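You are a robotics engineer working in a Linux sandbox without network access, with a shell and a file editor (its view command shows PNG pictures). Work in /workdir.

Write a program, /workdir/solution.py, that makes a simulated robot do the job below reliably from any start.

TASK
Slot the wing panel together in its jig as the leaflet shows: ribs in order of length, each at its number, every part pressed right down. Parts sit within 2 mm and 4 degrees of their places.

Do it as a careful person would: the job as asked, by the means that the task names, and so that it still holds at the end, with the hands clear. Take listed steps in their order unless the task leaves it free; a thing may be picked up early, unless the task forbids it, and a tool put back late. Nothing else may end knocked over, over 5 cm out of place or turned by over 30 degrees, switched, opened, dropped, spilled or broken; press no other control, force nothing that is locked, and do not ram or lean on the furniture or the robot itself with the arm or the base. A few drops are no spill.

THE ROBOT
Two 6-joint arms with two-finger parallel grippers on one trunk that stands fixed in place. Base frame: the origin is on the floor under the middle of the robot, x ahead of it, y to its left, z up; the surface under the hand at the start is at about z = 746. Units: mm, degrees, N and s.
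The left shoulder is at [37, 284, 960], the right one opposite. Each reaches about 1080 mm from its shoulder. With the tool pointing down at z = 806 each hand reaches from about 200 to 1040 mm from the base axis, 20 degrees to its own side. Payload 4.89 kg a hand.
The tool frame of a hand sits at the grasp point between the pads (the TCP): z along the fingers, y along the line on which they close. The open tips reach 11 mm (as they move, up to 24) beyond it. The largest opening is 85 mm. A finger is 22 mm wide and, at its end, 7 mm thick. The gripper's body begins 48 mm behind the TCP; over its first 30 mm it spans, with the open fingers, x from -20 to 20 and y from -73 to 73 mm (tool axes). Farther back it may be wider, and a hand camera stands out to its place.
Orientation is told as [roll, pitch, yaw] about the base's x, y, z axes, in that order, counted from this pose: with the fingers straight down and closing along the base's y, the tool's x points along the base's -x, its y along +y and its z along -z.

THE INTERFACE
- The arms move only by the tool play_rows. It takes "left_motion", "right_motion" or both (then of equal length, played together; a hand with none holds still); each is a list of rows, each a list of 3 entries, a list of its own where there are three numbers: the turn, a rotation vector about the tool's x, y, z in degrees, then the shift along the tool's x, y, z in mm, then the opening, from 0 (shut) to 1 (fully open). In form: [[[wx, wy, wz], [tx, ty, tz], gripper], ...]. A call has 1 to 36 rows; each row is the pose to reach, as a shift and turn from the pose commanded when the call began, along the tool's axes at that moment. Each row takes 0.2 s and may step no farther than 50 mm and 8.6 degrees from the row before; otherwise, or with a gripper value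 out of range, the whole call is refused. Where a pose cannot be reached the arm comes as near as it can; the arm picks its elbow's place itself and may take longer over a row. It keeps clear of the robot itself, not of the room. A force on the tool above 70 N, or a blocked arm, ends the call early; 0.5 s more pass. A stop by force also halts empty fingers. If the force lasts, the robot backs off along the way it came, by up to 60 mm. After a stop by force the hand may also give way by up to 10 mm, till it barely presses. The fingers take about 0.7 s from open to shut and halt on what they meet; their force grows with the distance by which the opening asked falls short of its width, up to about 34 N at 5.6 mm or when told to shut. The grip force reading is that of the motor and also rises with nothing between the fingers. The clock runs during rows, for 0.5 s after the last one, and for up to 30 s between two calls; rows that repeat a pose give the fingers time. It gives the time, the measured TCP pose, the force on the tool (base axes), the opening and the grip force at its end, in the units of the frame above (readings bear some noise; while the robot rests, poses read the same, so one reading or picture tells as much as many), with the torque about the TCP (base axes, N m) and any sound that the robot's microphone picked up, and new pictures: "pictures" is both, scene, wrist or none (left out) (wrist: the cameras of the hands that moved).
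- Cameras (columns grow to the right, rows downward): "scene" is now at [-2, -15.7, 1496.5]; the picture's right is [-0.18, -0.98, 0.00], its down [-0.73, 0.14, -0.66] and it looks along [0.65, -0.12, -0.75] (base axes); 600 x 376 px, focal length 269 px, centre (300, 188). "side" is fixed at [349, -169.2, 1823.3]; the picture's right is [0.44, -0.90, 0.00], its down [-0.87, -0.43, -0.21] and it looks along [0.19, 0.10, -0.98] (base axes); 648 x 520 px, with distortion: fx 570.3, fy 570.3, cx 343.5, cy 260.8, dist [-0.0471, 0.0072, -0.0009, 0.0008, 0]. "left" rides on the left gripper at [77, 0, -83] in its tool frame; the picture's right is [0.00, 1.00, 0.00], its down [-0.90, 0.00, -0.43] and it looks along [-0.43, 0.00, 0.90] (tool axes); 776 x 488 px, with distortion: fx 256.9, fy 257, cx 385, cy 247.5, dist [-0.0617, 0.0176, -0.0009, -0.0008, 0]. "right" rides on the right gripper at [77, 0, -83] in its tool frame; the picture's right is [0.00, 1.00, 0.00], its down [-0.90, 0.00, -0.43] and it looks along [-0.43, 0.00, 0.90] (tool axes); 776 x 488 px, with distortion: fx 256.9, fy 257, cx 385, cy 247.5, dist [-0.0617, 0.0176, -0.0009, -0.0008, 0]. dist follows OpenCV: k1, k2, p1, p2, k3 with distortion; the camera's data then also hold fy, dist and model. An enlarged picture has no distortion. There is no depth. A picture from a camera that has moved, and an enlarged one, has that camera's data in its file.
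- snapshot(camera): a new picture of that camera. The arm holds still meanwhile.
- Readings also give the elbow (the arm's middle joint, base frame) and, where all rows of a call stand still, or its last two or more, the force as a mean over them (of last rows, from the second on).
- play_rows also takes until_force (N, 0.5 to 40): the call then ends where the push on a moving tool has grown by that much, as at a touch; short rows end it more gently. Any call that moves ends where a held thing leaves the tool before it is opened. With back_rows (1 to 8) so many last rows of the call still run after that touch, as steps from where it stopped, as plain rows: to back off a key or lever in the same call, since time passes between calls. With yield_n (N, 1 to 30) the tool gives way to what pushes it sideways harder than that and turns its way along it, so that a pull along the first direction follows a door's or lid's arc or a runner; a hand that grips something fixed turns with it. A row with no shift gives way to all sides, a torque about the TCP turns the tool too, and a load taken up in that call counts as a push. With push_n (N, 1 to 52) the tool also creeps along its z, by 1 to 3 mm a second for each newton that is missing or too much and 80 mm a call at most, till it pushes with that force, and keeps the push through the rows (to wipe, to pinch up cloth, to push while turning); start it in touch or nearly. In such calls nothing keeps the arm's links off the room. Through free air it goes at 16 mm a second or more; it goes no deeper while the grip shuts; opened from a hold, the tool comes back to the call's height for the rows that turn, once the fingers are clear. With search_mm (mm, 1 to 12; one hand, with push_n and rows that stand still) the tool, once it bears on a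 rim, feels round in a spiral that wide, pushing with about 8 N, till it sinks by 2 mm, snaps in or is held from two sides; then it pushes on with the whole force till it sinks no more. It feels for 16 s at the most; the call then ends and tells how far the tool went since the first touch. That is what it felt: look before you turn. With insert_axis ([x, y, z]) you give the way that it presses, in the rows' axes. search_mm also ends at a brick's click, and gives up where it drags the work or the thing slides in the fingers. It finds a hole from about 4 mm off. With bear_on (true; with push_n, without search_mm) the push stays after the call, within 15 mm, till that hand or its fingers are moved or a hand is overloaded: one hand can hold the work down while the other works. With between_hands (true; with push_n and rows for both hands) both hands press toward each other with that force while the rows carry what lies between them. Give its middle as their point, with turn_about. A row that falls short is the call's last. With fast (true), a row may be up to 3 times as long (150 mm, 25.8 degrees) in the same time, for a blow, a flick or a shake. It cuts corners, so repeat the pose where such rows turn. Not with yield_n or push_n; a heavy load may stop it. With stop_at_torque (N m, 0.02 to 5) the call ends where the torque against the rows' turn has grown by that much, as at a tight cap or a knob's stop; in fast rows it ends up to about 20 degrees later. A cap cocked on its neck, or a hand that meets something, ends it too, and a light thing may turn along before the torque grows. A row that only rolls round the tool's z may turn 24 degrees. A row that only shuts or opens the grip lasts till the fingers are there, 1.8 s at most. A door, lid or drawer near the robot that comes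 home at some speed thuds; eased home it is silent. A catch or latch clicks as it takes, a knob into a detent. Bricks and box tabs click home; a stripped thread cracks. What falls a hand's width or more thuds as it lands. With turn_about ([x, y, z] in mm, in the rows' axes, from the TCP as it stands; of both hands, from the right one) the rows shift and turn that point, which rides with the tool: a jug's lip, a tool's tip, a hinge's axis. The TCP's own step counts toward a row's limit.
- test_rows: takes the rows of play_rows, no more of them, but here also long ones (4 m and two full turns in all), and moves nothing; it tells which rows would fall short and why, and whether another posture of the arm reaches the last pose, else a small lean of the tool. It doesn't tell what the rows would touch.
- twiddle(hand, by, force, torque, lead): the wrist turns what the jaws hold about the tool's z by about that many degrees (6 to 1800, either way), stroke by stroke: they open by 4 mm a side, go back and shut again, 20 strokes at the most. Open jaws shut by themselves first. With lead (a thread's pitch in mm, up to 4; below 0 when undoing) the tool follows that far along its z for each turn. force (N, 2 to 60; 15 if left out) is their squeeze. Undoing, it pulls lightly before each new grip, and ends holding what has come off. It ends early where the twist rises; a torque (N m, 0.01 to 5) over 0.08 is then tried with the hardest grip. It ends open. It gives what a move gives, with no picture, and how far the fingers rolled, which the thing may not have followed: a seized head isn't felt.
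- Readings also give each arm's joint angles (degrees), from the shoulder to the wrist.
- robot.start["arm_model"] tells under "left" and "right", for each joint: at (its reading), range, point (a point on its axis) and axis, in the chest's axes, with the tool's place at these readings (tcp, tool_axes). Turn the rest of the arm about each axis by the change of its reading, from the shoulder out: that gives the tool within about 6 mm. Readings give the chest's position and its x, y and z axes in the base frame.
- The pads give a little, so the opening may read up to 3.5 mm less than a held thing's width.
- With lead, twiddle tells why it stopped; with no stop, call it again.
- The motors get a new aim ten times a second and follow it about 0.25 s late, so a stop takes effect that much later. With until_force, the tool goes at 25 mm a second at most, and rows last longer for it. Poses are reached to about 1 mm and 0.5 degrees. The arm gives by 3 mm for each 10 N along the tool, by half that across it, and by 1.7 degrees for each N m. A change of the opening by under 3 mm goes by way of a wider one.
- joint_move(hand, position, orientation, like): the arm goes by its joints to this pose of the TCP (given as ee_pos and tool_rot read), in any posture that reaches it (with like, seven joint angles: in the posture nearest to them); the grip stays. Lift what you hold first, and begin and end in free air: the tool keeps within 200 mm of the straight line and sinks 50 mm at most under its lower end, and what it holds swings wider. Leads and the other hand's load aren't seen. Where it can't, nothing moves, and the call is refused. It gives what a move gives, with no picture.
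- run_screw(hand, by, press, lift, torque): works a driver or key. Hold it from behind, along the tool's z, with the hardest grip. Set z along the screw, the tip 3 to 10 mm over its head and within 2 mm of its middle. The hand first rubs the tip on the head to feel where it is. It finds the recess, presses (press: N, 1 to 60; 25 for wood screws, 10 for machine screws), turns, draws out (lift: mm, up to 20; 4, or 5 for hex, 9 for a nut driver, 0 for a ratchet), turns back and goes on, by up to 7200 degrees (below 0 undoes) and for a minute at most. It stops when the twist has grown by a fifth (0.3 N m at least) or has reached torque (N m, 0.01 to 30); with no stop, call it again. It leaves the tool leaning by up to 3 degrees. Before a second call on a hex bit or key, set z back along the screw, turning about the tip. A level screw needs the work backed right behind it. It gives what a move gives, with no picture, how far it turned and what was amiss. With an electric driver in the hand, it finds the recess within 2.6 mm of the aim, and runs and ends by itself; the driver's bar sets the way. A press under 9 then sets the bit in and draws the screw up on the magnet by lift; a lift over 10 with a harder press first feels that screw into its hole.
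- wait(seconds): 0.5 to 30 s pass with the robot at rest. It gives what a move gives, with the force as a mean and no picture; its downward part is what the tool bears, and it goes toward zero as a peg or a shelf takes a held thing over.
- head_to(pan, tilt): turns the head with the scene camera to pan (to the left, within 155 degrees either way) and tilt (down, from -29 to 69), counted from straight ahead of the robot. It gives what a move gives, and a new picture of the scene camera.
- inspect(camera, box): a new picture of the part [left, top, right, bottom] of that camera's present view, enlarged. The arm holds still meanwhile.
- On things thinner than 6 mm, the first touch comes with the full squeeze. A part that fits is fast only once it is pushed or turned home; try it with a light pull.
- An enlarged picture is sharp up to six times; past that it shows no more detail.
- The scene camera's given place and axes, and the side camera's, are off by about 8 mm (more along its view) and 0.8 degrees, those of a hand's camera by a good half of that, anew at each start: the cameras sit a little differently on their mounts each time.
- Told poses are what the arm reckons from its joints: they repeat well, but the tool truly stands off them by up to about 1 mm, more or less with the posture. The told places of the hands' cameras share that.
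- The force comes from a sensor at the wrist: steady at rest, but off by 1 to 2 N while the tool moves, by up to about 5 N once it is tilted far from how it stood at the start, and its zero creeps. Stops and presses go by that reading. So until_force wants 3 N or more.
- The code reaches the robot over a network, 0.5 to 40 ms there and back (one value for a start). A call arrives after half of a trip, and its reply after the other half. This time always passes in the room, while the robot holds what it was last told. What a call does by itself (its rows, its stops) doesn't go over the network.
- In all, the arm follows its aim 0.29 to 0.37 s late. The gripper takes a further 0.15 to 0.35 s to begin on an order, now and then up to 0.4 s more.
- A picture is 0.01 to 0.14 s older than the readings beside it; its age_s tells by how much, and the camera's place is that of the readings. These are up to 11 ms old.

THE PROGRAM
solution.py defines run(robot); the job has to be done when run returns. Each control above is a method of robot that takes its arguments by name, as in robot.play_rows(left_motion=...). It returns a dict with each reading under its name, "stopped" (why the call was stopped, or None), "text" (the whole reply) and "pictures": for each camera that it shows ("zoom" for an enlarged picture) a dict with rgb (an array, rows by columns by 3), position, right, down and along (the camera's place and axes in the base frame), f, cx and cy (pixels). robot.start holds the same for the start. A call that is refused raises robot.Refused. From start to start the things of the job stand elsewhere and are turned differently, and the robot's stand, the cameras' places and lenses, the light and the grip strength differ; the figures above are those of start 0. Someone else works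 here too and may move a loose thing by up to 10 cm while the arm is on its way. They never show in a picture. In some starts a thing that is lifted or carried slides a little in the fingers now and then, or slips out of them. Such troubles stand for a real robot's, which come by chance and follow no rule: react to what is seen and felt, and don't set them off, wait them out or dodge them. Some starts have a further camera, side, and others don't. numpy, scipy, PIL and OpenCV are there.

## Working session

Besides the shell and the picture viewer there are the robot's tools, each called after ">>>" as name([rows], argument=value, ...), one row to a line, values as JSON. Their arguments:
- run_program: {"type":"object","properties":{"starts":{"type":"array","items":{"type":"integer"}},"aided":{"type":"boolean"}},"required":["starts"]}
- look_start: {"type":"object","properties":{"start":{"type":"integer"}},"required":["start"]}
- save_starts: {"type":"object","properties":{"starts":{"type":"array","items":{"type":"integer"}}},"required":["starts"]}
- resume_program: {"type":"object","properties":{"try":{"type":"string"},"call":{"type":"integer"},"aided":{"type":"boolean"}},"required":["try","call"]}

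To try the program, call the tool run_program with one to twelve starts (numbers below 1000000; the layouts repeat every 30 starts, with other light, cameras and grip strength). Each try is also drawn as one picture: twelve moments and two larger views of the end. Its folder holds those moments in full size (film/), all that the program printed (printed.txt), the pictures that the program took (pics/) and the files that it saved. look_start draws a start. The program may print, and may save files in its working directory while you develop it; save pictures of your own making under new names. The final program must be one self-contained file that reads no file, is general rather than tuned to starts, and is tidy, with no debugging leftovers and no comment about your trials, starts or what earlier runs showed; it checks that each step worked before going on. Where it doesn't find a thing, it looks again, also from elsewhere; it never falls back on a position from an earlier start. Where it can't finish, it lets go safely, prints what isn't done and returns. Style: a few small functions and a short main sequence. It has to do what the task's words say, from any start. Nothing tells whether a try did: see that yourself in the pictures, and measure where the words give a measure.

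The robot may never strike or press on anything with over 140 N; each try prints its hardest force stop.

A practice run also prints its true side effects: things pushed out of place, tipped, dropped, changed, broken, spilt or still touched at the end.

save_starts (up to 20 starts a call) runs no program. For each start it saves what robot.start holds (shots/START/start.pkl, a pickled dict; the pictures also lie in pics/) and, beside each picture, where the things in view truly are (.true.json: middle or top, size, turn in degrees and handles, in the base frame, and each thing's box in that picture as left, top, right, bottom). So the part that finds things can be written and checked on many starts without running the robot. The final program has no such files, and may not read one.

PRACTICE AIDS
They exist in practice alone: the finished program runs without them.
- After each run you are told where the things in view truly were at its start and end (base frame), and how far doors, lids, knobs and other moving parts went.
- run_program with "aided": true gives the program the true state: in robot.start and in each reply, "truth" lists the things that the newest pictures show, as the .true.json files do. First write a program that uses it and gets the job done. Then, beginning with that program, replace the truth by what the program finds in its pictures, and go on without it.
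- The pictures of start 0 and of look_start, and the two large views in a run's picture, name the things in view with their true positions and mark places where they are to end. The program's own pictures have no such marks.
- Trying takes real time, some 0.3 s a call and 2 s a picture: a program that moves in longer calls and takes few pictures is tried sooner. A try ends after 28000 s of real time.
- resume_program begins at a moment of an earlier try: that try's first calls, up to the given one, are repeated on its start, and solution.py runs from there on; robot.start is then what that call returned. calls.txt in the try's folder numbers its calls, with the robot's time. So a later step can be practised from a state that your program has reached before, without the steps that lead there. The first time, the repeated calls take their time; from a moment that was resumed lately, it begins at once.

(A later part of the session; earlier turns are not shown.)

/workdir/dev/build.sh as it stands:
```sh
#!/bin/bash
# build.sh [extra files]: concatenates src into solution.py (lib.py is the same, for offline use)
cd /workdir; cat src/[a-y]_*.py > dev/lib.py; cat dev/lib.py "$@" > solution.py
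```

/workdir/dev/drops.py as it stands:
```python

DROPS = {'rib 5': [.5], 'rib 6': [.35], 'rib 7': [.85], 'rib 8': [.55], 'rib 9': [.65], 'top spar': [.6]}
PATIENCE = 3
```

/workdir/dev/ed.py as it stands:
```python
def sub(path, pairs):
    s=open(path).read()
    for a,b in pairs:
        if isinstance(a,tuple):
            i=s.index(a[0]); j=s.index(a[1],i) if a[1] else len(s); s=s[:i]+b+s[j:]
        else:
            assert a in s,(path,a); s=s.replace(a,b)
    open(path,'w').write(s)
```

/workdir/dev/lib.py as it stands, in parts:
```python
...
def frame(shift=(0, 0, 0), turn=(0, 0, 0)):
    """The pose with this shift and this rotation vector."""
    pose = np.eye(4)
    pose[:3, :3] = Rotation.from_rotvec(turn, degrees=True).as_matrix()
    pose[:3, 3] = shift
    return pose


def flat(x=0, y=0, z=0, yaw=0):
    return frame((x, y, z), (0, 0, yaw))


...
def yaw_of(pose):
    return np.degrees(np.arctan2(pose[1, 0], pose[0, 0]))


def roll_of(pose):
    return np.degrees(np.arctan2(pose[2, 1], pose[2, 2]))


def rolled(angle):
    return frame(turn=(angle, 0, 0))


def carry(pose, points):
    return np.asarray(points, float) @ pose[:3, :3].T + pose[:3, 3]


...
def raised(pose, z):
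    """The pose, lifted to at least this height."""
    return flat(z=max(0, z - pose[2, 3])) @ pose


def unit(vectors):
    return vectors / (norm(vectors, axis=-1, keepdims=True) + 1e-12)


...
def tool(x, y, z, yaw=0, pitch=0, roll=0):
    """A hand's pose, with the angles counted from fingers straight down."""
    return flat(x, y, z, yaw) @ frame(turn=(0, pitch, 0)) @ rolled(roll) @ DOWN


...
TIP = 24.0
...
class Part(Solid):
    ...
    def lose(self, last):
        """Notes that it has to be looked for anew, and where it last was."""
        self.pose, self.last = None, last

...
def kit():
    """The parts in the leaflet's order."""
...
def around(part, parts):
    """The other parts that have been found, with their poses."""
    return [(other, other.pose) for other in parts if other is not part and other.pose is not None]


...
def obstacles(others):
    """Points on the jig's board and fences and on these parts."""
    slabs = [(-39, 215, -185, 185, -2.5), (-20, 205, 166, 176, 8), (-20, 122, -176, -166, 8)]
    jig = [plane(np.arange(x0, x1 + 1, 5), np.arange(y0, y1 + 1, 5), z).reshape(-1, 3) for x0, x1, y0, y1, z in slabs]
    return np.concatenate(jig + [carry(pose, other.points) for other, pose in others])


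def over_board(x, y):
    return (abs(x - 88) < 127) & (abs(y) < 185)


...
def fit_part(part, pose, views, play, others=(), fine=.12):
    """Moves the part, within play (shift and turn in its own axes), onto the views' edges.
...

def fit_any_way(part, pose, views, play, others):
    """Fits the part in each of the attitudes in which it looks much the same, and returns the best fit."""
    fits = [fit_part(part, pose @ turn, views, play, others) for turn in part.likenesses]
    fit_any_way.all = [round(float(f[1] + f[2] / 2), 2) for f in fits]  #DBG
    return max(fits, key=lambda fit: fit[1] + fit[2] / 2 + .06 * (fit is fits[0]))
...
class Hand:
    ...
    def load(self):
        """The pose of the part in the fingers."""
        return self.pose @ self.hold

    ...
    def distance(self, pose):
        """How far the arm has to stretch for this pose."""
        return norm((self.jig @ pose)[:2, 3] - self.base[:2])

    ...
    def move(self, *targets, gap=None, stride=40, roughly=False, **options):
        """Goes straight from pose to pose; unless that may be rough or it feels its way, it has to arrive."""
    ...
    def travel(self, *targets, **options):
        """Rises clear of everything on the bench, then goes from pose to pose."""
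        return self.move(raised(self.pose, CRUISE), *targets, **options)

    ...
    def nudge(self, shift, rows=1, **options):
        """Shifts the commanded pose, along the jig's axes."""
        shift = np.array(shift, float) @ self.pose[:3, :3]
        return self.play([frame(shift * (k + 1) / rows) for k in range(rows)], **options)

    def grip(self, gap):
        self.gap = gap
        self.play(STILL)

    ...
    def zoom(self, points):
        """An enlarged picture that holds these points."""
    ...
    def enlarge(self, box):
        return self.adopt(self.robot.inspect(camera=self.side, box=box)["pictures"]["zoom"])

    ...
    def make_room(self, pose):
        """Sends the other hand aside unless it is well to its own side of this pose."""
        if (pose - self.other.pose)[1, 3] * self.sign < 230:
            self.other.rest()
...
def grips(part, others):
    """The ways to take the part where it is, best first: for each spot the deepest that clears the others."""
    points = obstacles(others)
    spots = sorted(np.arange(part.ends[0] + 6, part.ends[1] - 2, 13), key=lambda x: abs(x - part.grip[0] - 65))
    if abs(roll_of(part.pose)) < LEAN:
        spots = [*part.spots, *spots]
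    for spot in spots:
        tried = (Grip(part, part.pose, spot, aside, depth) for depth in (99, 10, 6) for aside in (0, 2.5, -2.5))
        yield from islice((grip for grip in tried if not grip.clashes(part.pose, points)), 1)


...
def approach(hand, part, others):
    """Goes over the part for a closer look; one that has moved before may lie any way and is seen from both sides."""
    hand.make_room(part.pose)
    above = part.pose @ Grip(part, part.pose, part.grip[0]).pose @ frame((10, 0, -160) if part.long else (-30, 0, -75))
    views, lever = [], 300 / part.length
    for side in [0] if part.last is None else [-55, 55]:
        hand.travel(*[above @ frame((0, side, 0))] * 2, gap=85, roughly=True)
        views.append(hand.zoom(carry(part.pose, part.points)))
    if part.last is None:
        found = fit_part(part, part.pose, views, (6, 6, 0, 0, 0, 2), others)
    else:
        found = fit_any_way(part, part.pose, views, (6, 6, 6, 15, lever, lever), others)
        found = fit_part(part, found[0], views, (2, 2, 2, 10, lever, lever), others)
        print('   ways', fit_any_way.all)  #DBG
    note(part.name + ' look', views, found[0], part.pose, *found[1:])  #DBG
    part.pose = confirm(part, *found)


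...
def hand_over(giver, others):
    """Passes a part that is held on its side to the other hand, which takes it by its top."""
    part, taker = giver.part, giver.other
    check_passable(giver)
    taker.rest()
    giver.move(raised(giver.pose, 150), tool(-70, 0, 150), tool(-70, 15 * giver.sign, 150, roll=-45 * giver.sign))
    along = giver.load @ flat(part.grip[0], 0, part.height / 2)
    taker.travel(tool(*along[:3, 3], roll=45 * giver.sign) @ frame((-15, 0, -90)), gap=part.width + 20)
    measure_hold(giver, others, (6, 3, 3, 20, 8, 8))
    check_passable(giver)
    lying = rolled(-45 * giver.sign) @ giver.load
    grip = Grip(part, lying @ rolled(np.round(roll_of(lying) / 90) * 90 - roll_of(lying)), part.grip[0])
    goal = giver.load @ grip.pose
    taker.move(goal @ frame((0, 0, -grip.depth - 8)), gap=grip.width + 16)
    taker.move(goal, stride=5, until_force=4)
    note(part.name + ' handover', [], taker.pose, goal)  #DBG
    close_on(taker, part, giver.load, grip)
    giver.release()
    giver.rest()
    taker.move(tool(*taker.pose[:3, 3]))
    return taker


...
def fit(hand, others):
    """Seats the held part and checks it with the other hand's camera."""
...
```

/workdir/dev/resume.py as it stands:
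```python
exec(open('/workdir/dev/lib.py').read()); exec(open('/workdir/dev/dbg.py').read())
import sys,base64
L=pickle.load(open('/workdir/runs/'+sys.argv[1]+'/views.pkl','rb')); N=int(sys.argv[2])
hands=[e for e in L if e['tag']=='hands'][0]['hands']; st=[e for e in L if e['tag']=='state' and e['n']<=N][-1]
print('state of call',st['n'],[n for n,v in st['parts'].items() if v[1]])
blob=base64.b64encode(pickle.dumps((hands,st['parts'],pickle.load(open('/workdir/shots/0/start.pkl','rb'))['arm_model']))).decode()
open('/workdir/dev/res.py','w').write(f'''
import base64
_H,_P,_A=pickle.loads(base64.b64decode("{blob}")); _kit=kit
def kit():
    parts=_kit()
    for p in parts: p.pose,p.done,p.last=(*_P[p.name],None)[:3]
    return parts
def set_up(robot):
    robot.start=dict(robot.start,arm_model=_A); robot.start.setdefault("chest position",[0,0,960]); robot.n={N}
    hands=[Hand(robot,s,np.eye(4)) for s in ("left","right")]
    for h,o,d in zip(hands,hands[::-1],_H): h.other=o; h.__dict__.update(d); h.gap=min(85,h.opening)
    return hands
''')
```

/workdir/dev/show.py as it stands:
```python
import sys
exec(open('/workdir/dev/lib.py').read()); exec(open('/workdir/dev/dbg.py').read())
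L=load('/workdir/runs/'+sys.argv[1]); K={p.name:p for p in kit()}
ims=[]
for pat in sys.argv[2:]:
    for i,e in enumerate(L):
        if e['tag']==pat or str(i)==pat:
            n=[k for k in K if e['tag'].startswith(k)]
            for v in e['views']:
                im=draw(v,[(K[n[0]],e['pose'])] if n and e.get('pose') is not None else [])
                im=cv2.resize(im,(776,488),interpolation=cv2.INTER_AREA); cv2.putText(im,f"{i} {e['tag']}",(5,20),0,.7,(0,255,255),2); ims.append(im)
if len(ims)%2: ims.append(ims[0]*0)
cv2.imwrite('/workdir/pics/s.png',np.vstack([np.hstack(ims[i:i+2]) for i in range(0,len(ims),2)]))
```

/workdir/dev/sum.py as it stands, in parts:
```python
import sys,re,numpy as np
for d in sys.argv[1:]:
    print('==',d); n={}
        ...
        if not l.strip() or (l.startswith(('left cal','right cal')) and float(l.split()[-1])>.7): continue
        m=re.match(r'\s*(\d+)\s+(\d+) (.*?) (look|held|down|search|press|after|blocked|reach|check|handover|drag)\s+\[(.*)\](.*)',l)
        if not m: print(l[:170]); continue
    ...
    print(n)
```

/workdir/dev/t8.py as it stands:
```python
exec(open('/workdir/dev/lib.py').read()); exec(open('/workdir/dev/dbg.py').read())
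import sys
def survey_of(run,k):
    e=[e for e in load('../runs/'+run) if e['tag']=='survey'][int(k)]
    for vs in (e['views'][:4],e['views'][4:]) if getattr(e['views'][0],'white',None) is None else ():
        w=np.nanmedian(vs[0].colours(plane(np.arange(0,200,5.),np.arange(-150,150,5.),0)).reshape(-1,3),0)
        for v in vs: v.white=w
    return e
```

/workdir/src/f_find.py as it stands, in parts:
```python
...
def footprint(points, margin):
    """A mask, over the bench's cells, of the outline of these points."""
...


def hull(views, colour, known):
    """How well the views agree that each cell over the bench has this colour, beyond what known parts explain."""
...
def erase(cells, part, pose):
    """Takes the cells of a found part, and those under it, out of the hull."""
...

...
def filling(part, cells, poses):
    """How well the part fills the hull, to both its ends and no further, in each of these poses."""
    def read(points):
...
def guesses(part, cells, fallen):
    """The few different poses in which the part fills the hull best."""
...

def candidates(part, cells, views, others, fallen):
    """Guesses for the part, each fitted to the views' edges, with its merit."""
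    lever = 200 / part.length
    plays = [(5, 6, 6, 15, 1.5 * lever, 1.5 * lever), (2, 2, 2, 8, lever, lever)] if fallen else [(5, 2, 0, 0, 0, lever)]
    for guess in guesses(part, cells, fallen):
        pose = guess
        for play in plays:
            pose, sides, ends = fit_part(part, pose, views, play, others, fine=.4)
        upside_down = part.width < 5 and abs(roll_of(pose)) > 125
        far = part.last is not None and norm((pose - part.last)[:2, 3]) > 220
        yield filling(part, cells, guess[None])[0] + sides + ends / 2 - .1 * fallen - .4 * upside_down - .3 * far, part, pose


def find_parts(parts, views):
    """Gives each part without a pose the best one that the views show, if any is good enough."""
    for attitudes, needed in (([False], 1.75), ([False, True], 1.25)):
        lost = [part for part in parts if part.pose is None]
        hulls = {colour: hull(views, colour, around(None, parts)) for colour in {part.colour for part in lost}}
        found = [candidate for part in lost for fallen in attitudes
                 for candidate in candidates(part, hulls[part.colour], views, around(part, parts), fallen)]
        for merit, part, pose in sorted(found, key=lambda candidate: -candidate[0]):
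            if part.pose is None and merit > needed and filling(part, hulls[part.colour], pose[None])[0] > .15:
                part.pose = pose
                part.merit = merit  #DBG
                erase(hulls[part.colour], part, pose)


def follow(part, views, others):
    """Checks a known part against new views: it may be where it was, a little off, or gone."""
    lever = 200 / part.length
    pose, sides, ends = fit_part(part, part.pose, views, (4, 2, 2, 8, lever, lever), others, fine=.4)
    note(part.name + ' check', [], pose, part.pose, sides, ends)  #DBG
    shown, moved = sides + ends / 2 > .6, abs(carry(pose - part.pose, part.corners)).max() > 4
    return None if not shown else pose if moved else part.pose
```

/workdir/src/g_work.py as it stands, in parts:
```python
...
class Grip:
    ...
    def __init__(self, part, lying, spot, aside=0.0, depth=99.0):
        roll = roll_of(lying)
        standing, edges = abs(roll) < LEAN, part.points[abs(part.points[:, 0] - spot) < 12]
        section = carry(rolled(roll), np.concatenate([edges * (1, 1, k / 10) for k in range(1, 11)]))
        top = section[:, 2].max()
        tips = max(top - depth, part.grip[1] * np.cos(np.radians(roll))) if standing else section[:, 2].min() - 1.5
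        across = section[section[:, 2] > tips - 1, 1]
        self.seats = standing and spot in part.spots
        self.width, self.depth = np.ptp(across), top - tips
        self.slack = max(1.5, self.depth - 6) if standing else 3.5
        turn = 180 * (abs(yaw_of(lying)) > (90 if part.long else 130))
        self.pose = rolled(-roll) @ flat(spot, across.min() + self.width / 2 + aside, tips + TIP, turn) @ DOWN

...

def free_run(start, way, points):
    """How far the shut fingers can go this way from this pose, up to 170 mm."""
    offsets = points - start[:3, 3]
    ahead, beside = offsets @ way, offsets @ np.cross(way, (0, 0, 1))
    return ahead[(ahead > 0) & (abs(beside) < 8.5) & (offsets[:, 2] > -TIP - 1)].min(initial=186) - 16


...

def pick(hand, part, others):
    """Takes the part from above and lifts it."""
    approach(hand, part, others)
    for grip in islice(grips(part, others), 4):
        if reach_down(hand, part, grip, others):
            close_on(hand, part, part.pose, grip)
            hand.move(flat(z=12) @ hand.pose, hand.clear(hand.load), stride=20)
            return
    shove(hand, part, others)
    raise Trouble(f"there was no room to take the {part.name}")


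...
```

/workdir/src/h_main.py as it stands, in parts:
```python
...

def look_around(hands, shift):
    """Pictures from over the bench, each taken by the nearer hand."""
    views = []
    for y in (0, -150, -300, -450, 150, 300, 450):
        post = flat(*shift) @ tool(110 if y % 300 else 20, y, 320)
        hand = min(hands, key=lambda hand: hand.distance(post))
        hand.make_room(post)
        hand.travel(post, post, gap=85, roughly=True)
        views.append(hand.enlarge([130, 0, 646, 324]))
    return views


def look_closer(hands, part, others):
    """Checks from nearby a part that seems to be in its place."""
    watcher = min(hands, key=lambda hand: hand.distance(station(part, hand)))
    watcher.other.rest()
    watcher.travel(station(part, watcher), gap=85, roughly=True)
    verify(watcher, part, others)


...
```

```bash
cd /workdir
cat > /tmp/e.py <<'EOF'
exec(open('/workdir/dev/ed.py').read())
sub('/workdir/src/f_find.py',[
(('def candidates','def follow'),'''def candidates(part, cells, views, others, fallen):
    """Guesses for the part, each fitted to the views' edges, with its merit. Those near its last place count more."""
    lever, starts = 200 / part.length, []
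    plays = [(5, 6, 6, 15, 1.5 * lever, 1.5 * lever), (2, 2, 2, 8, lever, lever)] if fallen else [(5, 2, 0, 0, 0, lever)]
    if part.last is not None:
        cells = cells * np.where(footprint(carry(part.last, part.corners), 100), np.float32(1), .6)[..., None]
        starts = [part.last @ flat(x) for x in (-24, -12, 0, 12, 24) if fallen]
    for guess in starts + guesses(part, cells, fallen):
        pose = guess
        for play in plays:
            pose, sides, ends = fit_part(part, pose, views, play, others, fine=.4)
        fill = filling(part, cells, np.array([guess, pose])).max()
        upside_down = part.width < 5 and abs(roll_of(pose)) > 125
        yield fill + sides + ends / 2 - .1 * fallen - .4 * upside_down, part, pose


def lookout(hands, post):
    """Sends the nearer hand to this pose high over the bench and returns it."""
    hand = min(hands, key=lambda hand: hand.distance(post))
    hand.make_room(post)
    hand.travel(post, post, gap=85, roughly=True)
    return hand


def borne_out(hands, part, pose, others):
    """Whether an enlarged picture from a safe height shows the part in about this pose."""
    x, y, _ = pose[:3, 3]
    view = lookout(hands, tool(np.clip(x, -40, 110), np.clip(y, -450, 450), 320)).zoom(carry(pose, part.points))
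    found, sides, ends = fit_any_way(part, pose, [view], (6, 5, 4, 15, 200 / part.length, 300 / part.length), others)
    note(part.name + ' glance', [view], found, pose, sides, ends)  #DBG
    return sides > .6 and ends > .5


def find_parts(hands, parts, views):
    """Gives each part without a pose the best one that the views show, checking those that are doubtful."""
    for attitudes, needed in (([False], 1.75), ([False, True], 1.15)):
        lost = [part for part in parts if part.pose is None]
        hulls = {colour: hull(views, colour, around(None, parts)) for colour in {part.colour for part in lost}}
        found = [candidate for part in lost for fallen in attitudes
                 for candidate in candidates(part, hulls[part.colour], views, around(part, parts), fallen)]
        for merit, part, pose in sorted(found, key=lambda candidate: -candidate[0]):
            if (part.pose is None and merit > needed and filling(part, hulls[part.colour], pose[None])[0] > .15
                    and (merit > 1.75 or borne_out(hands, part, pose, around(part, parts)))):
                part.pose = pose
                part.merit = merit  #DBG
                erase(hulls[part.colour], part, pose)


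''')])
sub('/workdir/src/h_main.py',[
(('def look_around','def look_closer'),'''def look_around(hands, shift):
    """Pictures of the whole bench."""
    posts = [flat(*shift) @ tool(110 if y % 300 else 20, y, 320) for y in (0, -150, -300, -450, 150, 300, 450)]
    return [lookout(hands, post).enlarge([130, 0, 646, 324]) for post in posts]


'''),('find_parts(parts, views)','find_parts(hands, parts, views)')])
EOF
python /tmp/e.py; dev/build.sh; cd dev; cat > t16.py <<'EOF'
exec(open('/workdir/dev/t8.py').read())
def note(*a): pass
L=load('../runs/027_start5'); S=[e for e in L if e['tag']=='survey']
base=[x for x in L if x['tag']=='rib 4 look'][1]['pose']
for k in (0,2,3,4):
    e=S[k]; parts=kit(); K={p.name:p for p in parts}
    st=[s for s in L if s['tag']=='state' and s['n']<=max(e['n'],420)][-1]
    for p in parts: p.pose,p.done,p.last=st['parts'][p.name]
    p=K['rib 4']; p.last=flat(44,37,45); print(k,len(e['views']),'last',p.last[:3,3])
    H=hull(e['views'],p.colour,around(None,parts))
    for rep in range(2):
        t=time.time(); C=sorted([c for f in (False,True) for c in candidates(p,H,e['views'],around(p,parts),f)],key=lambda c:-c[0]); print('cand',time.time()-t)
        for m,_,T in C[:3]: print('   %.2f'%m,T[:3,3],Rotation.from_matrix(T[:3,:3]).as_euler('xyz',degrees=True),filling(p,H,T[None]))
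EOF
python t16.py
```

```text
0 7 last [44. 37. 45.]
cand 10.423577070236206
   1.75 [ 47.89 144.58  17.88] [90.76  6.04 -0.29] [0.61]
   1.72 [ 47.81 144.64  17.16] [89.19  6.12 -0.04] [0.61]
   1.39 [ 47.66 142.83   9.92] [70.22  4.35  0.15] [0.59]
cand 10.184431791305542
   1.75 [ 47.86 144.59  17.88] [90.72  6.02 -0.32] [0.62]
   1.57 [ 47.9  144.39  14.71] [81.9   4.21  0.12] [0.62]
   1.21 [ 93.98 151.2    7.11] [ -82.69    1.04 -175.07] [0.22]
2 7 last [44. 37. 45.]
cand 9.5246262550354
   1.64 [ 36.28 143.77  18.97] [90.36  6.07  2.16] [0.45]
   1.59 [ 36.28 143.71  18.5 ] [88.44  5.84  2.14] [0.44]
   1.06 [ 87.3  154.6    7.89] [ -79.82   -3.58 -175.34] [0.25]
cand 9.718561887741089
   1.60 [ 36.33 143.68  18.58] [89.38  5.92  2.18] [0.43]
   1.56 [ 36.23 143.85  19.06] [90.33  6.81  2.3 ] [0.46]
   1.00 [ 87.38 154.57   8.2 ] [ -81.02   -3.44 -175.29] [0.24]
3 14 last [44. 37. 45.]
cand 19.10812020301819
   1.55 [ 36.38 143.65  18.69] [90.19  6.19  2.43] [0.46]
   1.41 [ 37.46 143.72  16.41] [85.83  4.88  2.25] [0.46]
   1.34 [ 36.4  143.65  18.23] [88.19  4.43  2.54] [0.46]
cand 17.542762756347656
   1.62 [ 36.36 143.62  18.72] [90.12  6.16  2.39] [0.46]
   1.26 [ 36.43 143.61  17.91] [85.9   2.52  2.05] [0.34]
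   1.01 [ 84.04 153.8    9.58] [ -82.49   -3.98 -175.58] [0.19]
4 7 last [44. 37. 45.]
cand 8.622038125991821
   1.59 [ 36.36 143.51  18.77] [90.68  6.08  2.45] [0.43]
   1.56 [ 36.37 143.49  18.77] [90.6   6.05  2.46] [0.43]
   0.97 [ 44.09 135.04  -2.57] [48.78 -2.8   7.24] [0.18]
cand 8.938806295394897
   1.52 [ 36.4  143.57  18.74] [90.61  6.05  2.4 ] [0.43]
   1.50 [ 36.37 143.51  18.76] [90.56  6.07  2.46] [0.43]
   1.07 [ 80.96 150.68   5.29] [ -75.9    -0.46 -172.18] [0.22]
```

```bash
cd /workdir && cat > /tmp/e.py <<'EOF'
exec(open('/workdir/dev/ed.py').read())
sub('/workdir/src/f_find.py',[
("lever, starts = 200 / part.length, []","lever = 200 / part.length"),
("        starts = [part.last @ flat(x) for x in (-24, -12, 0, 12, 24) if fallen]\n",""),
("in starts + guesses","in guesses")])
sub('/workdir/src/g_work.py',[
(('def free_run','def pick'),'''def free_run(start, way, points, room):
    """How far, up to 65 mm, the shut fingers can go this way from this pose with so much room on each side."""
    offsets = points - start[:3, 3]
    ahead, beside = offsets @ way, offsets @ np.cross(way, (0, 0, 1))
    return ahead[(ahead > 0) & (abs(beside) < room) & (offsets[:, 2] > -TIP - 1)].min(initial=81) - 16


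def shove(hand, part, others):
    """Pushes a part by its far end with the shut fingers, out towards the free bench in front."""
    far, points = int(part.pose[0, 0] > 0), obstacles(others)
    way = unit(part.pose[:3, 0] * (1, 1, 0)) * (1 - 2 * far)
    end = carry(part.pose, part.points[abs(part.points[:, 0] - part.ends[far]) < 2.5])
    behind = tool(*(end.mean(0) - 14 * way)[:2], end[:, 2].min() + TIP + 1, yaw_of(part.pose) + 180 * (1 - far), -8)
    start = max((behind @ frame((0, aside, 0)) for aside in (0, 2, -2, 4, -4, 6, -6)),
                key=lambda start: sum(free_run(start, way, points, room) for room in (8, 10, 12, 14)))
    part.lose(part.pose)
    hand.move(flat(z=70) @ start, flat(z=12) @ start, gap=0)
    hand.move(start, stride=4, until_force=4)
    hand.move(flat(z=1) @ hand.pose)
    note(part.name + ' drag', [], hand.pose, start, free_run(hand.pose, way, points, 8), (inv(behind) @ start)[1, 3])  #DBG
    hand.nudge(way * max(1, free_run(hand.pose, way, points, 8)), 16, until_force=6)
    note(part.name + ' drag', [], hand.pose, start)  #DBG
    hand.nudge((0, 0, 30) - 6 * way, 2)


''')])
EOF
python /tmp/e.py; sed -i 's/(look|held|/(glance|look|held|/; s/odd={/odd={"glance":lambda:True,/' dev/sum.py; dev/build.sh dev/dbg.py dev/drops.py dev/res.py
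```

```text
(no output)
```

>>> resume_program(try="026_start5", call=390, aided=true)

```text
start 5: the program ran to its end; ended at 1894 s after 483 calls; force stops 0; side effects: none; picture: runs/028_start5/film.png
truly, at the start (base frame, mm): wing rib middle [659.0, 463.0, 766.0], turned -90.0 degrees; wing rib middle [641.0, 436.0, 764.0], turned -90.0 degrees; wing rib middle [672.0, 409.0, 767.0], turned -90.0 degrees; wing rib middle [650.0, 382.0, 765.0], turned -90.0 degrees; wing rib middle [636.0, 355.0, 763.0], turned -90.0 degrees; wing rib middle [663.0, 328.0, 766.0], turned -90.0 degrees; wing rib middle [645.0, 301.0, 764.0], turned -90.0 degrees; wing rib middle [668.0, 274.0, 767.0], turned -90.0 degrees; wing rib middle [654.0, 247.0, 765.0], turned -90.0 degrees; main spar middle [710.0, -212.0, 761.0], turned 0.0 degrees; rear spar middle [710.0, -243.0, 758.0], turned 0.0 degrees; top spar middle [710.0, -274.0, 762.0], turned 0.0 degrees; leading edge strip middle [710.0, -307.0, 758.0], turned 0.0 degrees; trailing edge strip middle [710.0, -346.0, 756.0], turned 0.0 degrees; yellow video lead middle [636.0, 569.0, 743.0]; yellow video plug middle [729.0, 545.0, 746.0], turned -90.0 degrees
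truly, at the end (base frame, mm): wing rib middle [662.0, 58.0, 765.0], turned -90.0 degrees; wing rib middle [645.0, 108.0, 771.0], turned -91.0 degrees; wing rib middle [676.0, 172.0, 767.0], turned -90.0 degrees; wing rib middle [653.0, -18.0, 765.0], turned -90.0 degrees; wing rib middle [636.0, 355.0, 763.0], turned -90.0 degrees; wing rib middle [667.0, 96.0, 766.0], turned -90.0 degrees; wing rib middle [649.0, -56.0, 764.0], turned -90.0 degrees; wing rib middle [671.0, 134.0, 767.0], turned -90.0 degrees; wing rib middle [658.0, 20.0, 765.0], turned -90.0 degrees; main spar middle [614.0, 20.0, 761.0], turned -90.0 degrees; rear spar middle [660.0, 20.0, 758.0], turned 90.0 degrees; top spar middle [710.0, -274.0, 762.0], turned 0.0 degrees; leading edge strip middle [585.0, 20.0, 758.0], turned -90.0 degrees; trailing edge strip middle [734.0, 19.0, 756.0], turned -103.0 degrees; yellow video lead middle [636.0, 569.0, 743.0]; red power lead middle [608.0, 725.0, 742.0]
```

```bash
cd /workdir; python dev/sum.py runs/028_start5
```

```text
== runs/028_start5
 405   881 rib 5 check            [ 2.61 -0.    0.82  1.    1.61 -0.05] 0.90 0.77
  FOUND rib 4 1.76 [ 47.97 144.58  17.72] [90.61  6.06 -0.29] [ 74.75 158.16   4.64] (90, [757.0, 776.0])
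   ways [1.47]
 412   907 rib 4 drag             [ 0.1  -0.   -1.48 -0.11  0.   -0.07] 65.00 -4.00
 413   911 rib 4 drag             [64.37  0.08 -9.81 -0.11  0.   -0.07]
there was no room to take the rib 4
TROUBLE 414 real 87
 429   935 rib 5 check            [2.48 0.07 0.97 0.56 1.71 0.02] 0.92 0.78
 431   954 rib 4 glance           [-0.31  0.85 -0.01 -0.16  0.82  0.53] 1.00 0.99
  FOUND rib 4 1.61 [-29.41 140.93   4.73] [ 87.22 -16.39   5.3 ] [ -3.04 104.44 -10.36] (88, [742.0, 790.0])
   ways [1.44]
 437   962 rib 4 reach            [-0.42 -0.09 -0.71  0.06  0.11 -0.12] 3.50 26.98 -0.40
the rib 4 has to be taken anew
TROUBLE 439 real 170
 458   999 rib 5 check            [2.4  0.2  1.26 0.6  1.63 0.15] 0.89 0.84
   ways [1.46]
 464  1014 rib 4 reach            [-0.28 -0.09 -0.71  0.1   0.01 -0.17] 3.50 19.81 64.60
 471  1030 rib 4 held             [ 0.33  0.1  -1.39 -0.5  -1.02  0.11] 0.95 0.84
 473  1034 rib 4 handover         [-0.09  0.47  0.51  0.01  0.06  0.12]
   ways [1.41]
   [500 t=1083.8] INDUCED: the held thing left the tool []
DROP at [46.45  0.22 45.21] from [ 41.72 227.89   3.83] opening 30.1
the rib 5 slipped out of the fingers
TROUBLE 501 real 361
 518  1128 rib 5 glance           [ 0.23 -0.23  0.   -0.    0.15  0.  ] 0.88 0.98
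  FOUND rib 5 1.62 [ 46.2  100.69  14.92] [58.53  8.21  3.41] [48.08 95.19 -0.36] (58, [752.0, 789.0])
   ways [1.43]
the rib 5 has to be taken anew
TROUBLE 526 real 443
 545  1171 rib 5 check            [ -0.96   2.74  -2.06 -11.13  -0.31   1.45] 0.41 0.51
   ways [0.55]
 549  1183 rib 5 look             [ 0.51  0.4  -6.71 -4.4  -2.88  1.21] 0.29 0.54
the rib 5 is no longer where it was
TROUBLE 549 real 500
  FOUND rib 5 2.40 [-92.62   0.1  -10.58] [ 85.8   -0.53 -87.49] [-93.24 -39.52 -12.36] (90, [740.0, 744.0])
   ways [1.46]
 570  1231 rib 5 reach            [-0.16  0.8  -0.88 -0.   -0.02  0.06] 3.50 17.27 64.60
 577  1247 rib 5 held             [ 0.28  0.35 -2.26 -0.   -1.34  0.35] 0.98 0.76
 579  1251 rib 5 handover         [-0.87  0.15  0.68 -0.12 -0.13  0.17]
   [604 t=1298.3] INDUCED: the held thing left the tool []
DROP at [ 45.09 107.79  45.4 ] from [ 42.57 362.15   0.  ] opening 30.1
the rib 6 slipped out of the fingers
TROUBLE 605 real 679
 620  1324 leading edge check     [-0.19  0.94 -1.95  5.23 -0.32  0.01] 0.75 0.49
  FOUND rib 6 2.22 [ 47.09 209.82   7.21] [-86.56  -0.02   3.56] [ 47.1  224.35   5.64] (90, [758.0, 762.0])
   ways [1.18]
 624  1347 rib 6 look             [ 1.06 -2.23 -0.29 -5.12  0.15 -0.32] 0.78 0.63
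 626  1350 rib 6 reach            [ 0.45  1.02 -0.19 -0.2  -0.26 -0.44] 3.50 15.26 64.60
the right arm did not get where it was sent
TROUBLE 630 real 748
   ways [1.43]
 655  1408 rib 6 look             [ 0.    0.   -0.52  0.    0.    0.  ] 0.77 1.00
 656  1409 rib 6 reach            [ 0.56 -0.05 -0.85 -0.1   0.03 -0.17] 3.50 15.17 64.60
 663  1424 rib 6 held             [-0.39 -0.32 -2.52  1.06 -2.03  0.24] 0.97 0.85
 665  1429 rib 6 handover         [-0.56 -0.08  0.27  0.09 -0.05 -0.15]
 685  1483 rib 7 look             [ 0.04 -3.41  0.    0.    0.    0.17] 0.85 0.40
the rib 7 is no longer where it was
TROUBLE 685 real 913
  FOUND rib 7 1.89 [ 42.18 278.59   0.  ] [0.   0.   0.65] [ 42.93 279.76  -0.36] (9, [752.0, 776.0])
   ways [1.45]
 703  1513 rib 7 look             [ 0.23  2.95  0.92  9.47 -0.15 -0.69] 0.97 0.96
   [708 t=1523.6] INDUCED: the held thing left the tool []
DROP at [ 47.01 -75.86  23.21] from [ 42.38 281.54   0.92] opening 30.1
the rib 7 slipped out of the fingers
TROUBLE 709 real 964
  FOUND rib 7 1.94 [ 45.55 -76.74  16.82] [89.06  5.57 11.21] [ 59.88 -72.25   7.64] (91, [760.0, 777.0])
   ways [1.38]
 730  1575 rib 7 reach            [ 0.54 -0.17 -0.16  0.09  0.28  0.13] 3.50 14.75 51.60
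 737  1589 rib 7 held             [-0.31  0.65 -1.93  0.15 -1.48 -0.04] 0.90 0.95
 739  1593 rib 7 handover         [-0.74 -0.43  0.25 -0.11  0.01 -0.01]
 754  1620 rib 7 after            [ 0.   -0.   -0.46  0.05  1.4  -0.08] 0.67 0.98
   [762 t=1639.2] INDUCED: the held thing left the tool []
DROP at [ 44.55 -38.16  45.5 ] from [ 42.61 416.07   0.  ] opening 30.1
the rib 8 slipped out of the fingers
TROUBLE 763 real 1110
 780  1680 rib 8 glance           [ 0.35 -0.28  0.34  1.79  0.16 -0.29] 0.52 0.58
  LOST rib 8
 797  1727 rib 8 glance           [-0.03 -0.32 -0.05 -0.3  -0.    0.19] 0.84 0.82
  FOUND rib 8 1.53 [54.68 95.42 16.03] [52.33  6.12  2.92] [55.3  88.43  6.64] (53, [759.0, 788.0])
   ways [1.19]
 801  1732 rib 8 look             [-0.   -0.39 -0.18 -0.08  0.17  0.03] 0.82 0.74
 804  1737 rib 8 drag             [-0.21  0.18 -0.5  -0.2  -0.1   0.03] 43.29 0.00
 805  1739 rib 8 drag             [14.76  0.01 -4.12 -0.21 -0.2  -0.07]
there was no room to take the rib 8
TROUBLE 806 real 1246
 823  1781 rib 8 glance           [-0.11  1.49  0.05  4.45  0.43  1.01] 0.76 0.62
  FOUND rib 8 1.31 [45.99 98.41 11.13] [87.96  2.8   2.77] [46.27 88.89  5.64] (45, [758.0, 784.0])
   ways [0.96]
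 827  1786 rib 8 look             [ -0.2    0.16   1.02 -12.29   0.44  -1.09] 0.73 0.46
the rib 8 is no longer where it was
TROUBLE 827 real 1309
 844  1827 rib 8 glance           [ -1.53  -0.63   1.81 -15.24   0.8    2.27] 0.76 0.19
 846  1828 rib 8 glance           [ -1.5   -4.69   3.33 -13.71   0.42   1.93] 0.97 0.49
 848  1831 rib 8 glance           [-0.61  2.37 -1.08  5.38  0.75 -0.25] 0.49 0.14
  LOST rib 8
 865  1882 rib 8 glance           [-0.92  2.52  0.16  1.25  1.28 -0.63] 0.57 0.10
 867  1883 rib 8 glance           [ 0.24 -0.37  2.53 -0.75  0.18  0.44] 0.94 0.71
  FOUND rib 8 1.16 [ 22.99 182.53 -12.  ] [  0.     0.   179.56] [46.27 88.89  5.64] (45, [758.0, 784.0])
   ways [0.86]
 871  1888 rib 8 look             [ 0.32  3.35 -1.22 15.7   1.99  0.7 ] 0.63 0.49
the rib 8 is no longer where it was
TROUBLE 871 real 1452
Not in place: rib 8, rib 9, top spar
real 1457 in calls with/without pictures [(177, 311), (306, 930)]
{'check': 198, 'look': 28, 'drag': 4, 'glance': 10, 'reach': 11, 'held': 8, 'handover': 4, 'down': 4, 'press': 4, 'after': 4, 'search': 1}
```

```bash
cd /workdir && grep -v " check " runs/028_start5/printed.txt | awk '$1>=620 && $1<=632' | cut -c1-200; sed -n 624,634p runs/028_start5/calls.txt; cd dev; python - <<'EOF'
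exec(open('/workdir/dev/lib.py').read()); exec(open('/workdir/dev/dbg.py').read())
L=load('../runs/028_start5')
for i,e in enumerate(L):
    if e['tag'].startswith(('rib 8','rib 6')): print(i,e['tag'],e['n'],len(e['views']))
EOF
```

```text
 624  1347 rib 6 look             [ 1.06 -2.23 -0.29 -5.12  0.15 -0.32] 0.78 0.63
 625  1349 rib 6 look             [ 0.   -0.01 -0.28 -0.   -0.   -0.  ] 0.95 1.00
 626  1350 rib 6 reach            [ 0.45  1.02 -0.19 -0.2  -0.26 -0.44] 3.50 15.26 64.60
624 1346.9 s inspect
625 1348.7 s play_rows
626 1350.3 s play_rows
627 1351.8 s play_rows
628 1353.3 s play_rows
629 1355.9 s play_rows
630 1357.0 s play_rows
631 1361.2 s play_rows
632 1363.5 s play_rows
633 1365.0 s play_rows
634 1366.3 s play_rows
37 rib 6 look 599 1
38 rib 6 look 600 1
42 rib 6 look 624 2
43 rib 6 look 625 1
47 rib 6 look 654 2
48 rib 6 look 655 1
49 rib 6 held 663 2
50 rib 6 held 674 2
51 rib 6 after 682 1
66 rib 8 look 757 1
67 rib 8 look 758 1
69 rib 8 glance 780 1
72 rib 8 glance 797 1
75 rib 8 look 801 2
77 rib 8 glance 823 1
80 rib 8 look 827 2
82 rib 8 glance 844 1
83 rib 8 glance 846 1
84 rib 8 glance 848 1
87 rib 8 glance 865 1
88 rib 8 glance 867 1
91 rib 8 look 871 2
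```

```bash
cd /workdir/dev; python show.py 028_start5 42 75 80 69 77
```

```text
(no output)
```

View /workdir/pics/s.png

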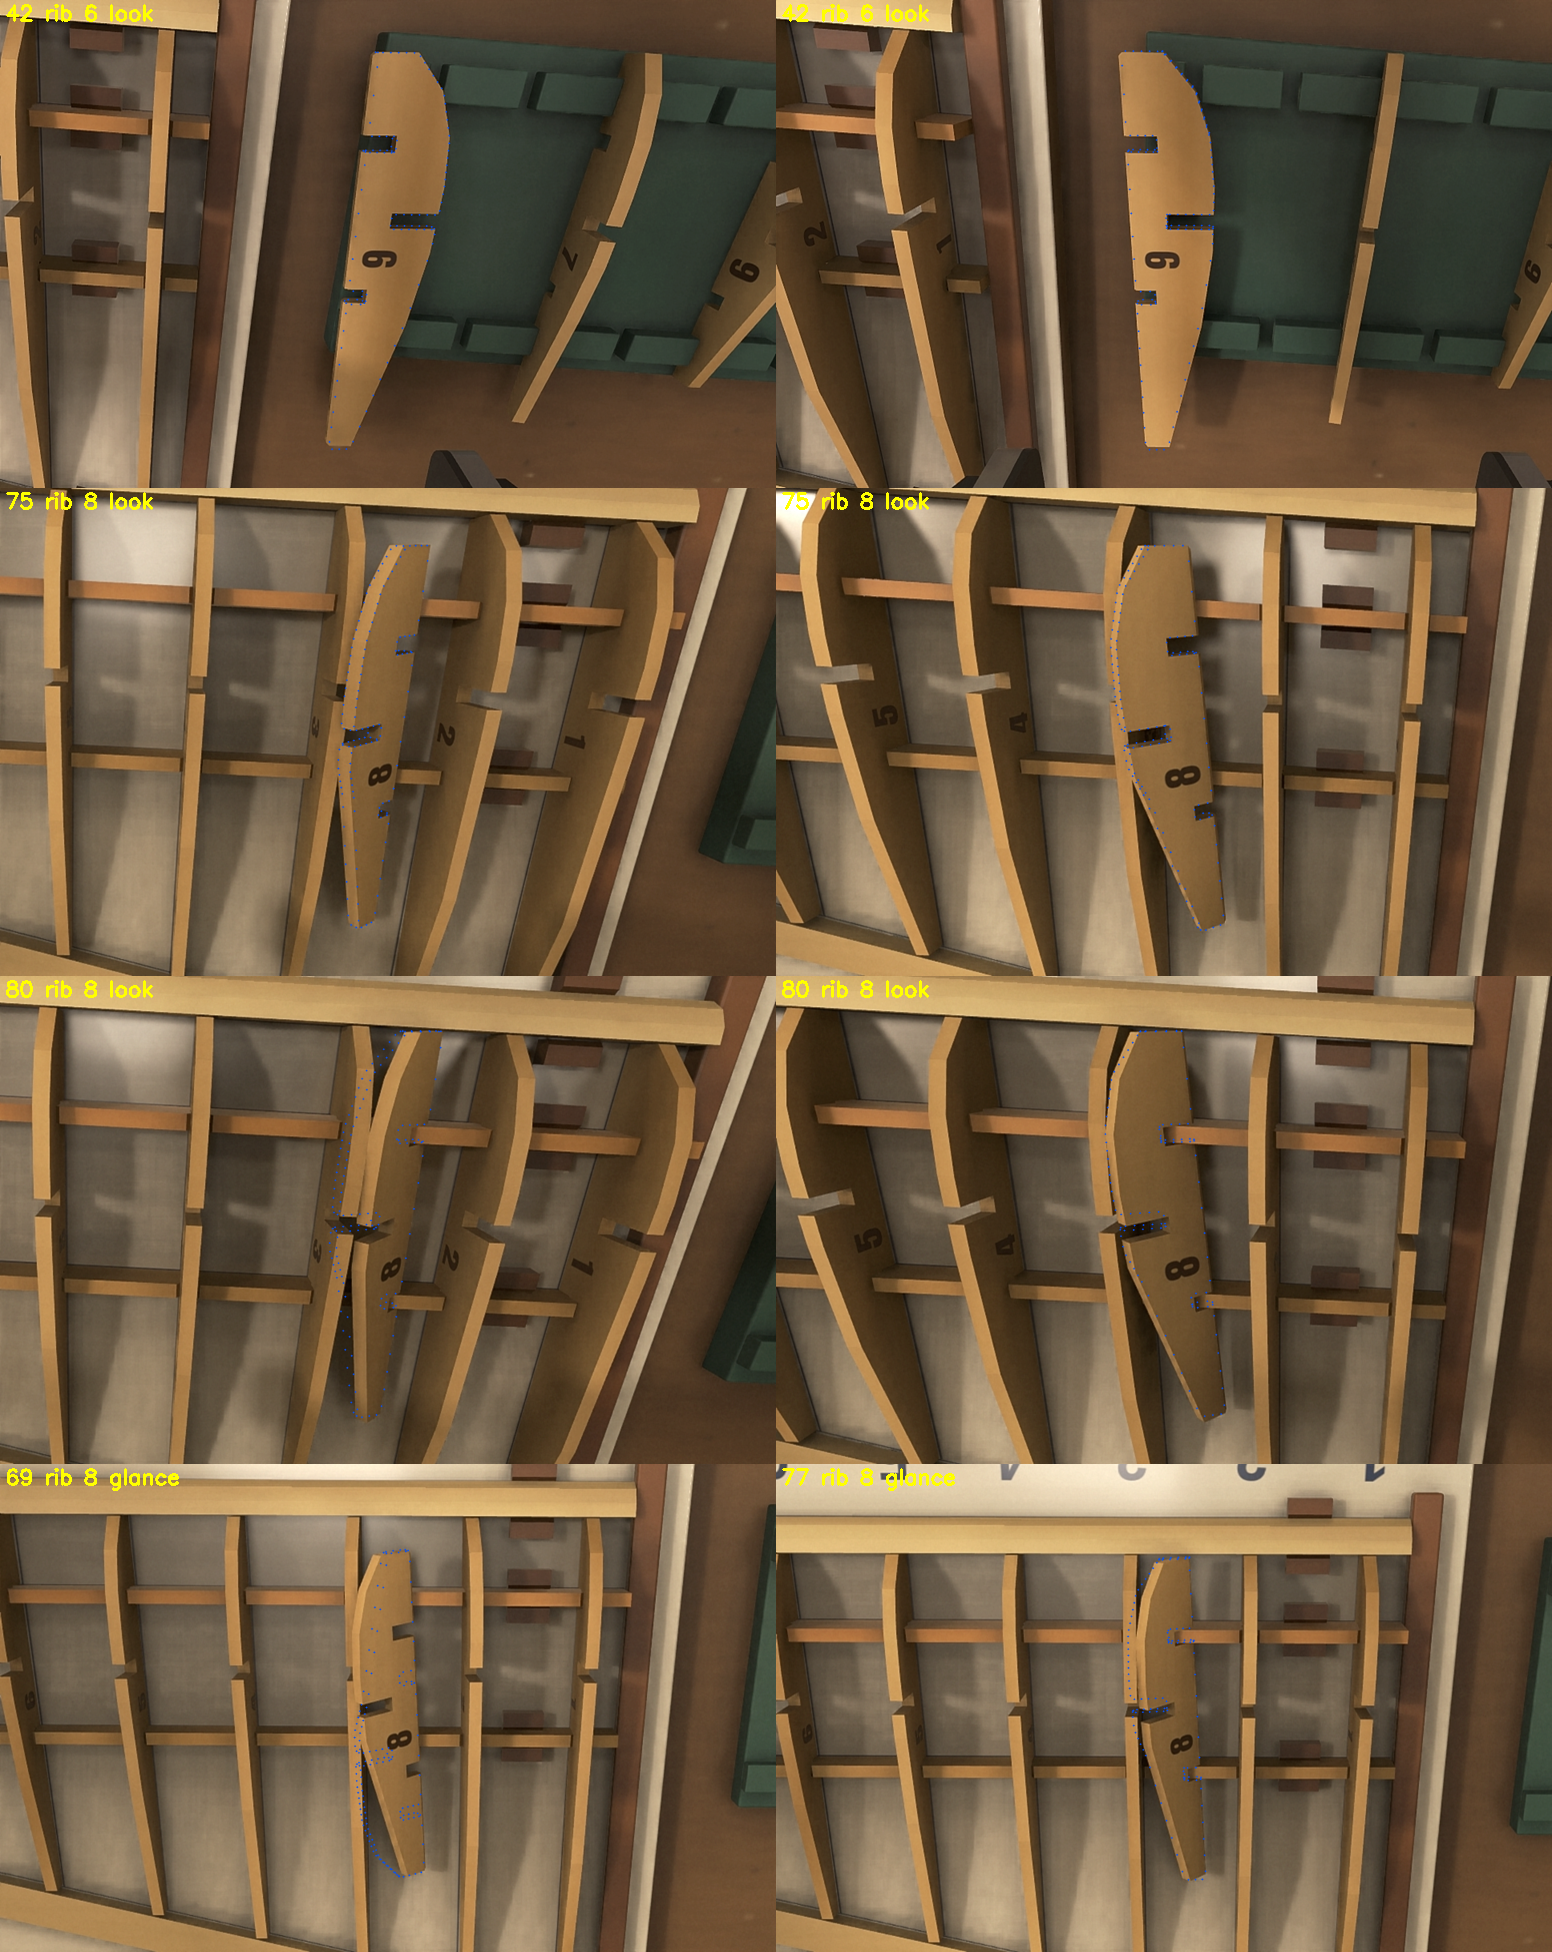

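```bash
cd /workdir && cat > /tmp/e.py <<'EOF'
exec(open('/workdir/dev/ed.py').read())
sub('/workdir/src/d_fit.py',[
(('def fit_any_way','    fit_any_way.all'),'''def fit_any_way(part, pose, views, play, others, fallen=False):
    """Fits the part in each of the attitudes in which it looks much the same, and returns the best fit."""
    leans = (0, -20, 20, -40, 40) if fallen and part.width < 5 else (0,)
    fits = [fit_part(part, pose @ turn @ rolled(lean), views, play, others) for turn in part.likenesses for lean in leans]
''')])
sub('/workdir/src/f_find.py',[
("        upside_down = part.width < 5 and abs(roll_of(pose)) > 125\n        yield fill + sides + ends / 2 - .1 * fallen - .4 * upside_down, part, pose",
"""        x, y, z = carry(pose, part.corners).T
        unlikely = part.width < 5 and abs(roll_of(pose)) > 125 or (over_board(x, y) & (z < -8)).any()
        yield fill + sides + ends / 2 - .1 * fallen - .4 * unlikely, part, pose"""),
("300 / part.length), others)","300 / part.length), others, True)")])
sub('/workdir/src/g_work.py',[
("(6, 6, 6, 15, lever, lever), others)","(6, 6, 6, 15, lever, lever), others, True)"),
("giver.move(raised(giver.pose, 150), tool(-70, 0, 150),","giver.travel(tool(-70, 0, 150),"),
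("spots = sorted(np.arange(part.ends[0] + 6, part.ends[1] - 2, 13), key=lambda x: abs(x - part.grip[0] - 65))",
 "spots = sorted(np.arange(part.ends[0] + 6, part.ends[1] - 2, 13), key=lambda x: abs(x - part.grip[0] - 65))\n    spots += list(part.ends + (-4, 4))")])
EOF
python /tmp/e.py; dev/build.sh; cd dev; cat > t17.py <<'EOF'
exec(open('/workdir/dev/lib.py').read()); exec(open('/workdir/dev/dbg.py').read())
L=load('../runs/028_start5')
for i in (75,80,91,77,69,82,83):
    e=L[i]; parts=kit(); K={p.name:p for p in parts}
    st=[s for s in L if s['tag']=='state' and s['n']<=e['n']][-1]
    for p in parts: p.pose,p.done,p.last=st['parts'][p.name]
    p=K['rib 8']; O=around(p,parts); lever=300/p.length
    f=fit_any_way(p,e['ref'],e['views'],(6,6,6,15,lever,lever),O,True); f=fit_part(p,f[0],e['views'],(2,2,2,10,lever,lever),O)
    print(i,fit_any_way.all,f[0][:3,3],Rotation.from_matrix(f[0][:3,:3]).as_euler('xyz',degrees=True),np.round(f[1:],2))
    p.pose=f[0]
    for g in grips(p,O): print('    ',g.pose[0,3],round(g.width,1),round(g.depth,1))
EOF
python t17.py
```

```text
75 [1.19, 0.85, 1.02, 0.54, 0.88] [54.64 95.33 15.61] [52.28  6.2   3.07] [0.82 0.74]
     -49.4 11.5 6.0
     66.6 6.8 2.3
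80 [0.96, 0.99, 0.92, 1.3, 0.67] [45.95 96.13 11.28] [45.34  4.1   3.03] [0.89 0.78]
     51.6 9.3 5.4
     66.6 6.1 2.3
91 [0.86, 0.95, 0.75, 0.8, 0.8] [ 23.41 184.87  -7.49] [-17.54   0.1  179.92] [0.75 0.39]
     1.0 6.0 6.0
     12.600000000000001 6.0 6.0
     -0.3999999999999986 6.0 6.0
     -13.399999999999999 6.0 6.0
     -26.4 6.0 6.0
     66.6 4.6 1.8
77 [1.07, 1.05, 1.17, 1.16, 1.14] [44.64 98.57 16.44] [92.64 -2.16  3.11] [0.79 0.28]
     66.59999999999998 9.3 5.9
69 [0.81, 0.74, 0.77, 0.74, 0.72] [71.53 96.81 14.2 ] [ -63.42   -5.87 -177.08] [0.52 0.52]
82 [0.83, 0.89, 0.7, 1.33, 0.59] [ 60.31 182.53 -16.34] [ -0.47  -2.16 179.96] [1.   0.67]
83 [1.21, 1.21, 0.76, 0.66, 0.68] [ 34.73 182.91 -15.89] [ -0.39  -4.17 179.98] [0.97 0.49]
```

```bash
cd /workdir && cat > /tmp/e.py <<'EOF'
exec(open('/workdir/dev/ed.py').read())
sub('/workdir/src/g_work.py',[
("""        top = section[:, 2].max()
        tips = max(top - depth, part.grip[1] * np.cos(np.radians(roll))) if standing else section[:, 2].min() - 1.5
        across = section[section[:, 2] > tips - 1, 1]
        self.seats = standing and spot in part.spots
""","""        self.seats = standing and spot in part.spots
        top, lowest = section[:, 2].max(), (part.grip[1] if self.seats else .7) * np.cos(np.radians(roll))
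        tips = max(top - depth, lowest) if standing else section[:, 2].min() - 1.5
        across = section[section[:, 2] > tips - 1, 1]
""")])
EOF
python /tmp/e.py
python dev/resume.py 028_start5 763; cat > dev/drops.py <<'EOF'

DROPS = {'rib 9': [.62], 'top spar': [.6, .8]}
PATIENCE = 4
EOF
dev/build.sh dev/dbg.py dev/drops.py dev/res.py
```

```text
state of call 763 ['main spar', 'rear spar', 'leading edge', 'trailing edge', 'rib 1', 'rib 2', 'rib 3', 'rib 4', 'rib 5', 'rib 6', 'rib 7']
```

>>> resume_program(try="028_start5", call=763, aided=true)

```text
start 5: the program ran to its end; ended at 1969 s after 136 calls; force stops 0; side effects: none; picture: runs/029_start5/film.png
truly, at the start (base frame, mm): wing rib middle [659.0, 463.0, 766.0], turned -90.0 degrees; wing rib middle [641.0, 436.0, 764.0], turned -90.0 degrees; wing rib middle [672.0, 409.0, 767.0], turned -90.0 degrees; wing rib middle [650.0, 382.0, 765.0], turned -90.0 degrees; wing rib middle [636.0, 355.0, 763.0], turned -90.0 degrees; wing rib middle [663.0, 328.0, 766.0], turned -90.0 degrees; wing rib middle [645.0, 301.0, 764.0], turned -90.0 degrees; wing rib middle [668.0, 274.0, 767.0], turned -90.0 degrees; wing rib middle [654.0, 247.0, 765.0], turned -90.0 degrees; main spar middle [710.0, -212.0, 761.0], turned 0.0 degrees; rear spar middle [710.0, -243.0, 758.0], turned 0.0 degrees; top spar middle [710.0, -274.0, 762.0], turned 0.0 degrees; leading edge strip middle [710.0, -307.0, 758.0], turned 0.0 degrees; trailing edge strip middle [710.0, -346.0, 756.0], turned 0.0 degrees; yellow video lead middle [636.0, 569.0, 743.0]; yellow video plug middle [729.0, 545.0, 746.0], turned -90.0 degrees
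truly, at the end (base frame, mm): wing rib middle [662.0, 58.0, 765.0], turned -90.0 degrees; wing rib middle [499.0, 9.0, 742.0], turned -158.0 degrees; wing rib middle [676.0, 172.0, 767.0], turned -90.0 degrees; wing rib middle [653.0, -18.0, 765.0], turned -90.0 degrees; wing rib middle [636.0, 355.0, 763.0], turned -90.0 degrees; wing rib middle [667.0, 96.0, 766.0], turned -90.0 degrees; wing rib middle [649.0, -56.0, 764.0], turned -90.0 degrees; wing rib middle [671.0, 133.0, 767.0], turned -91.0 degrees; wing rib middle [658.0, 20.0, 765.0], turned -90.0 degrees; main spar middle [614.0, 20.0, 761.0], turned -90.0 degrees; rear spar middle [660.0, 20.0, 758.0], turned 90.0 degrees; top spar middle [710.0, -274.0, 762.0], turned 0.0 degrees; leading edge strip middle [585.0, 19.0, 758.0], turned -90.0 degrees; trailing edge strip middle [734.0, 19.0, 756.0], turned -103.0 degrees; yellow video lead middle [636.0, 569.0, 743.0]; red power lead middle [608.0, 725.0, 742.0]
```

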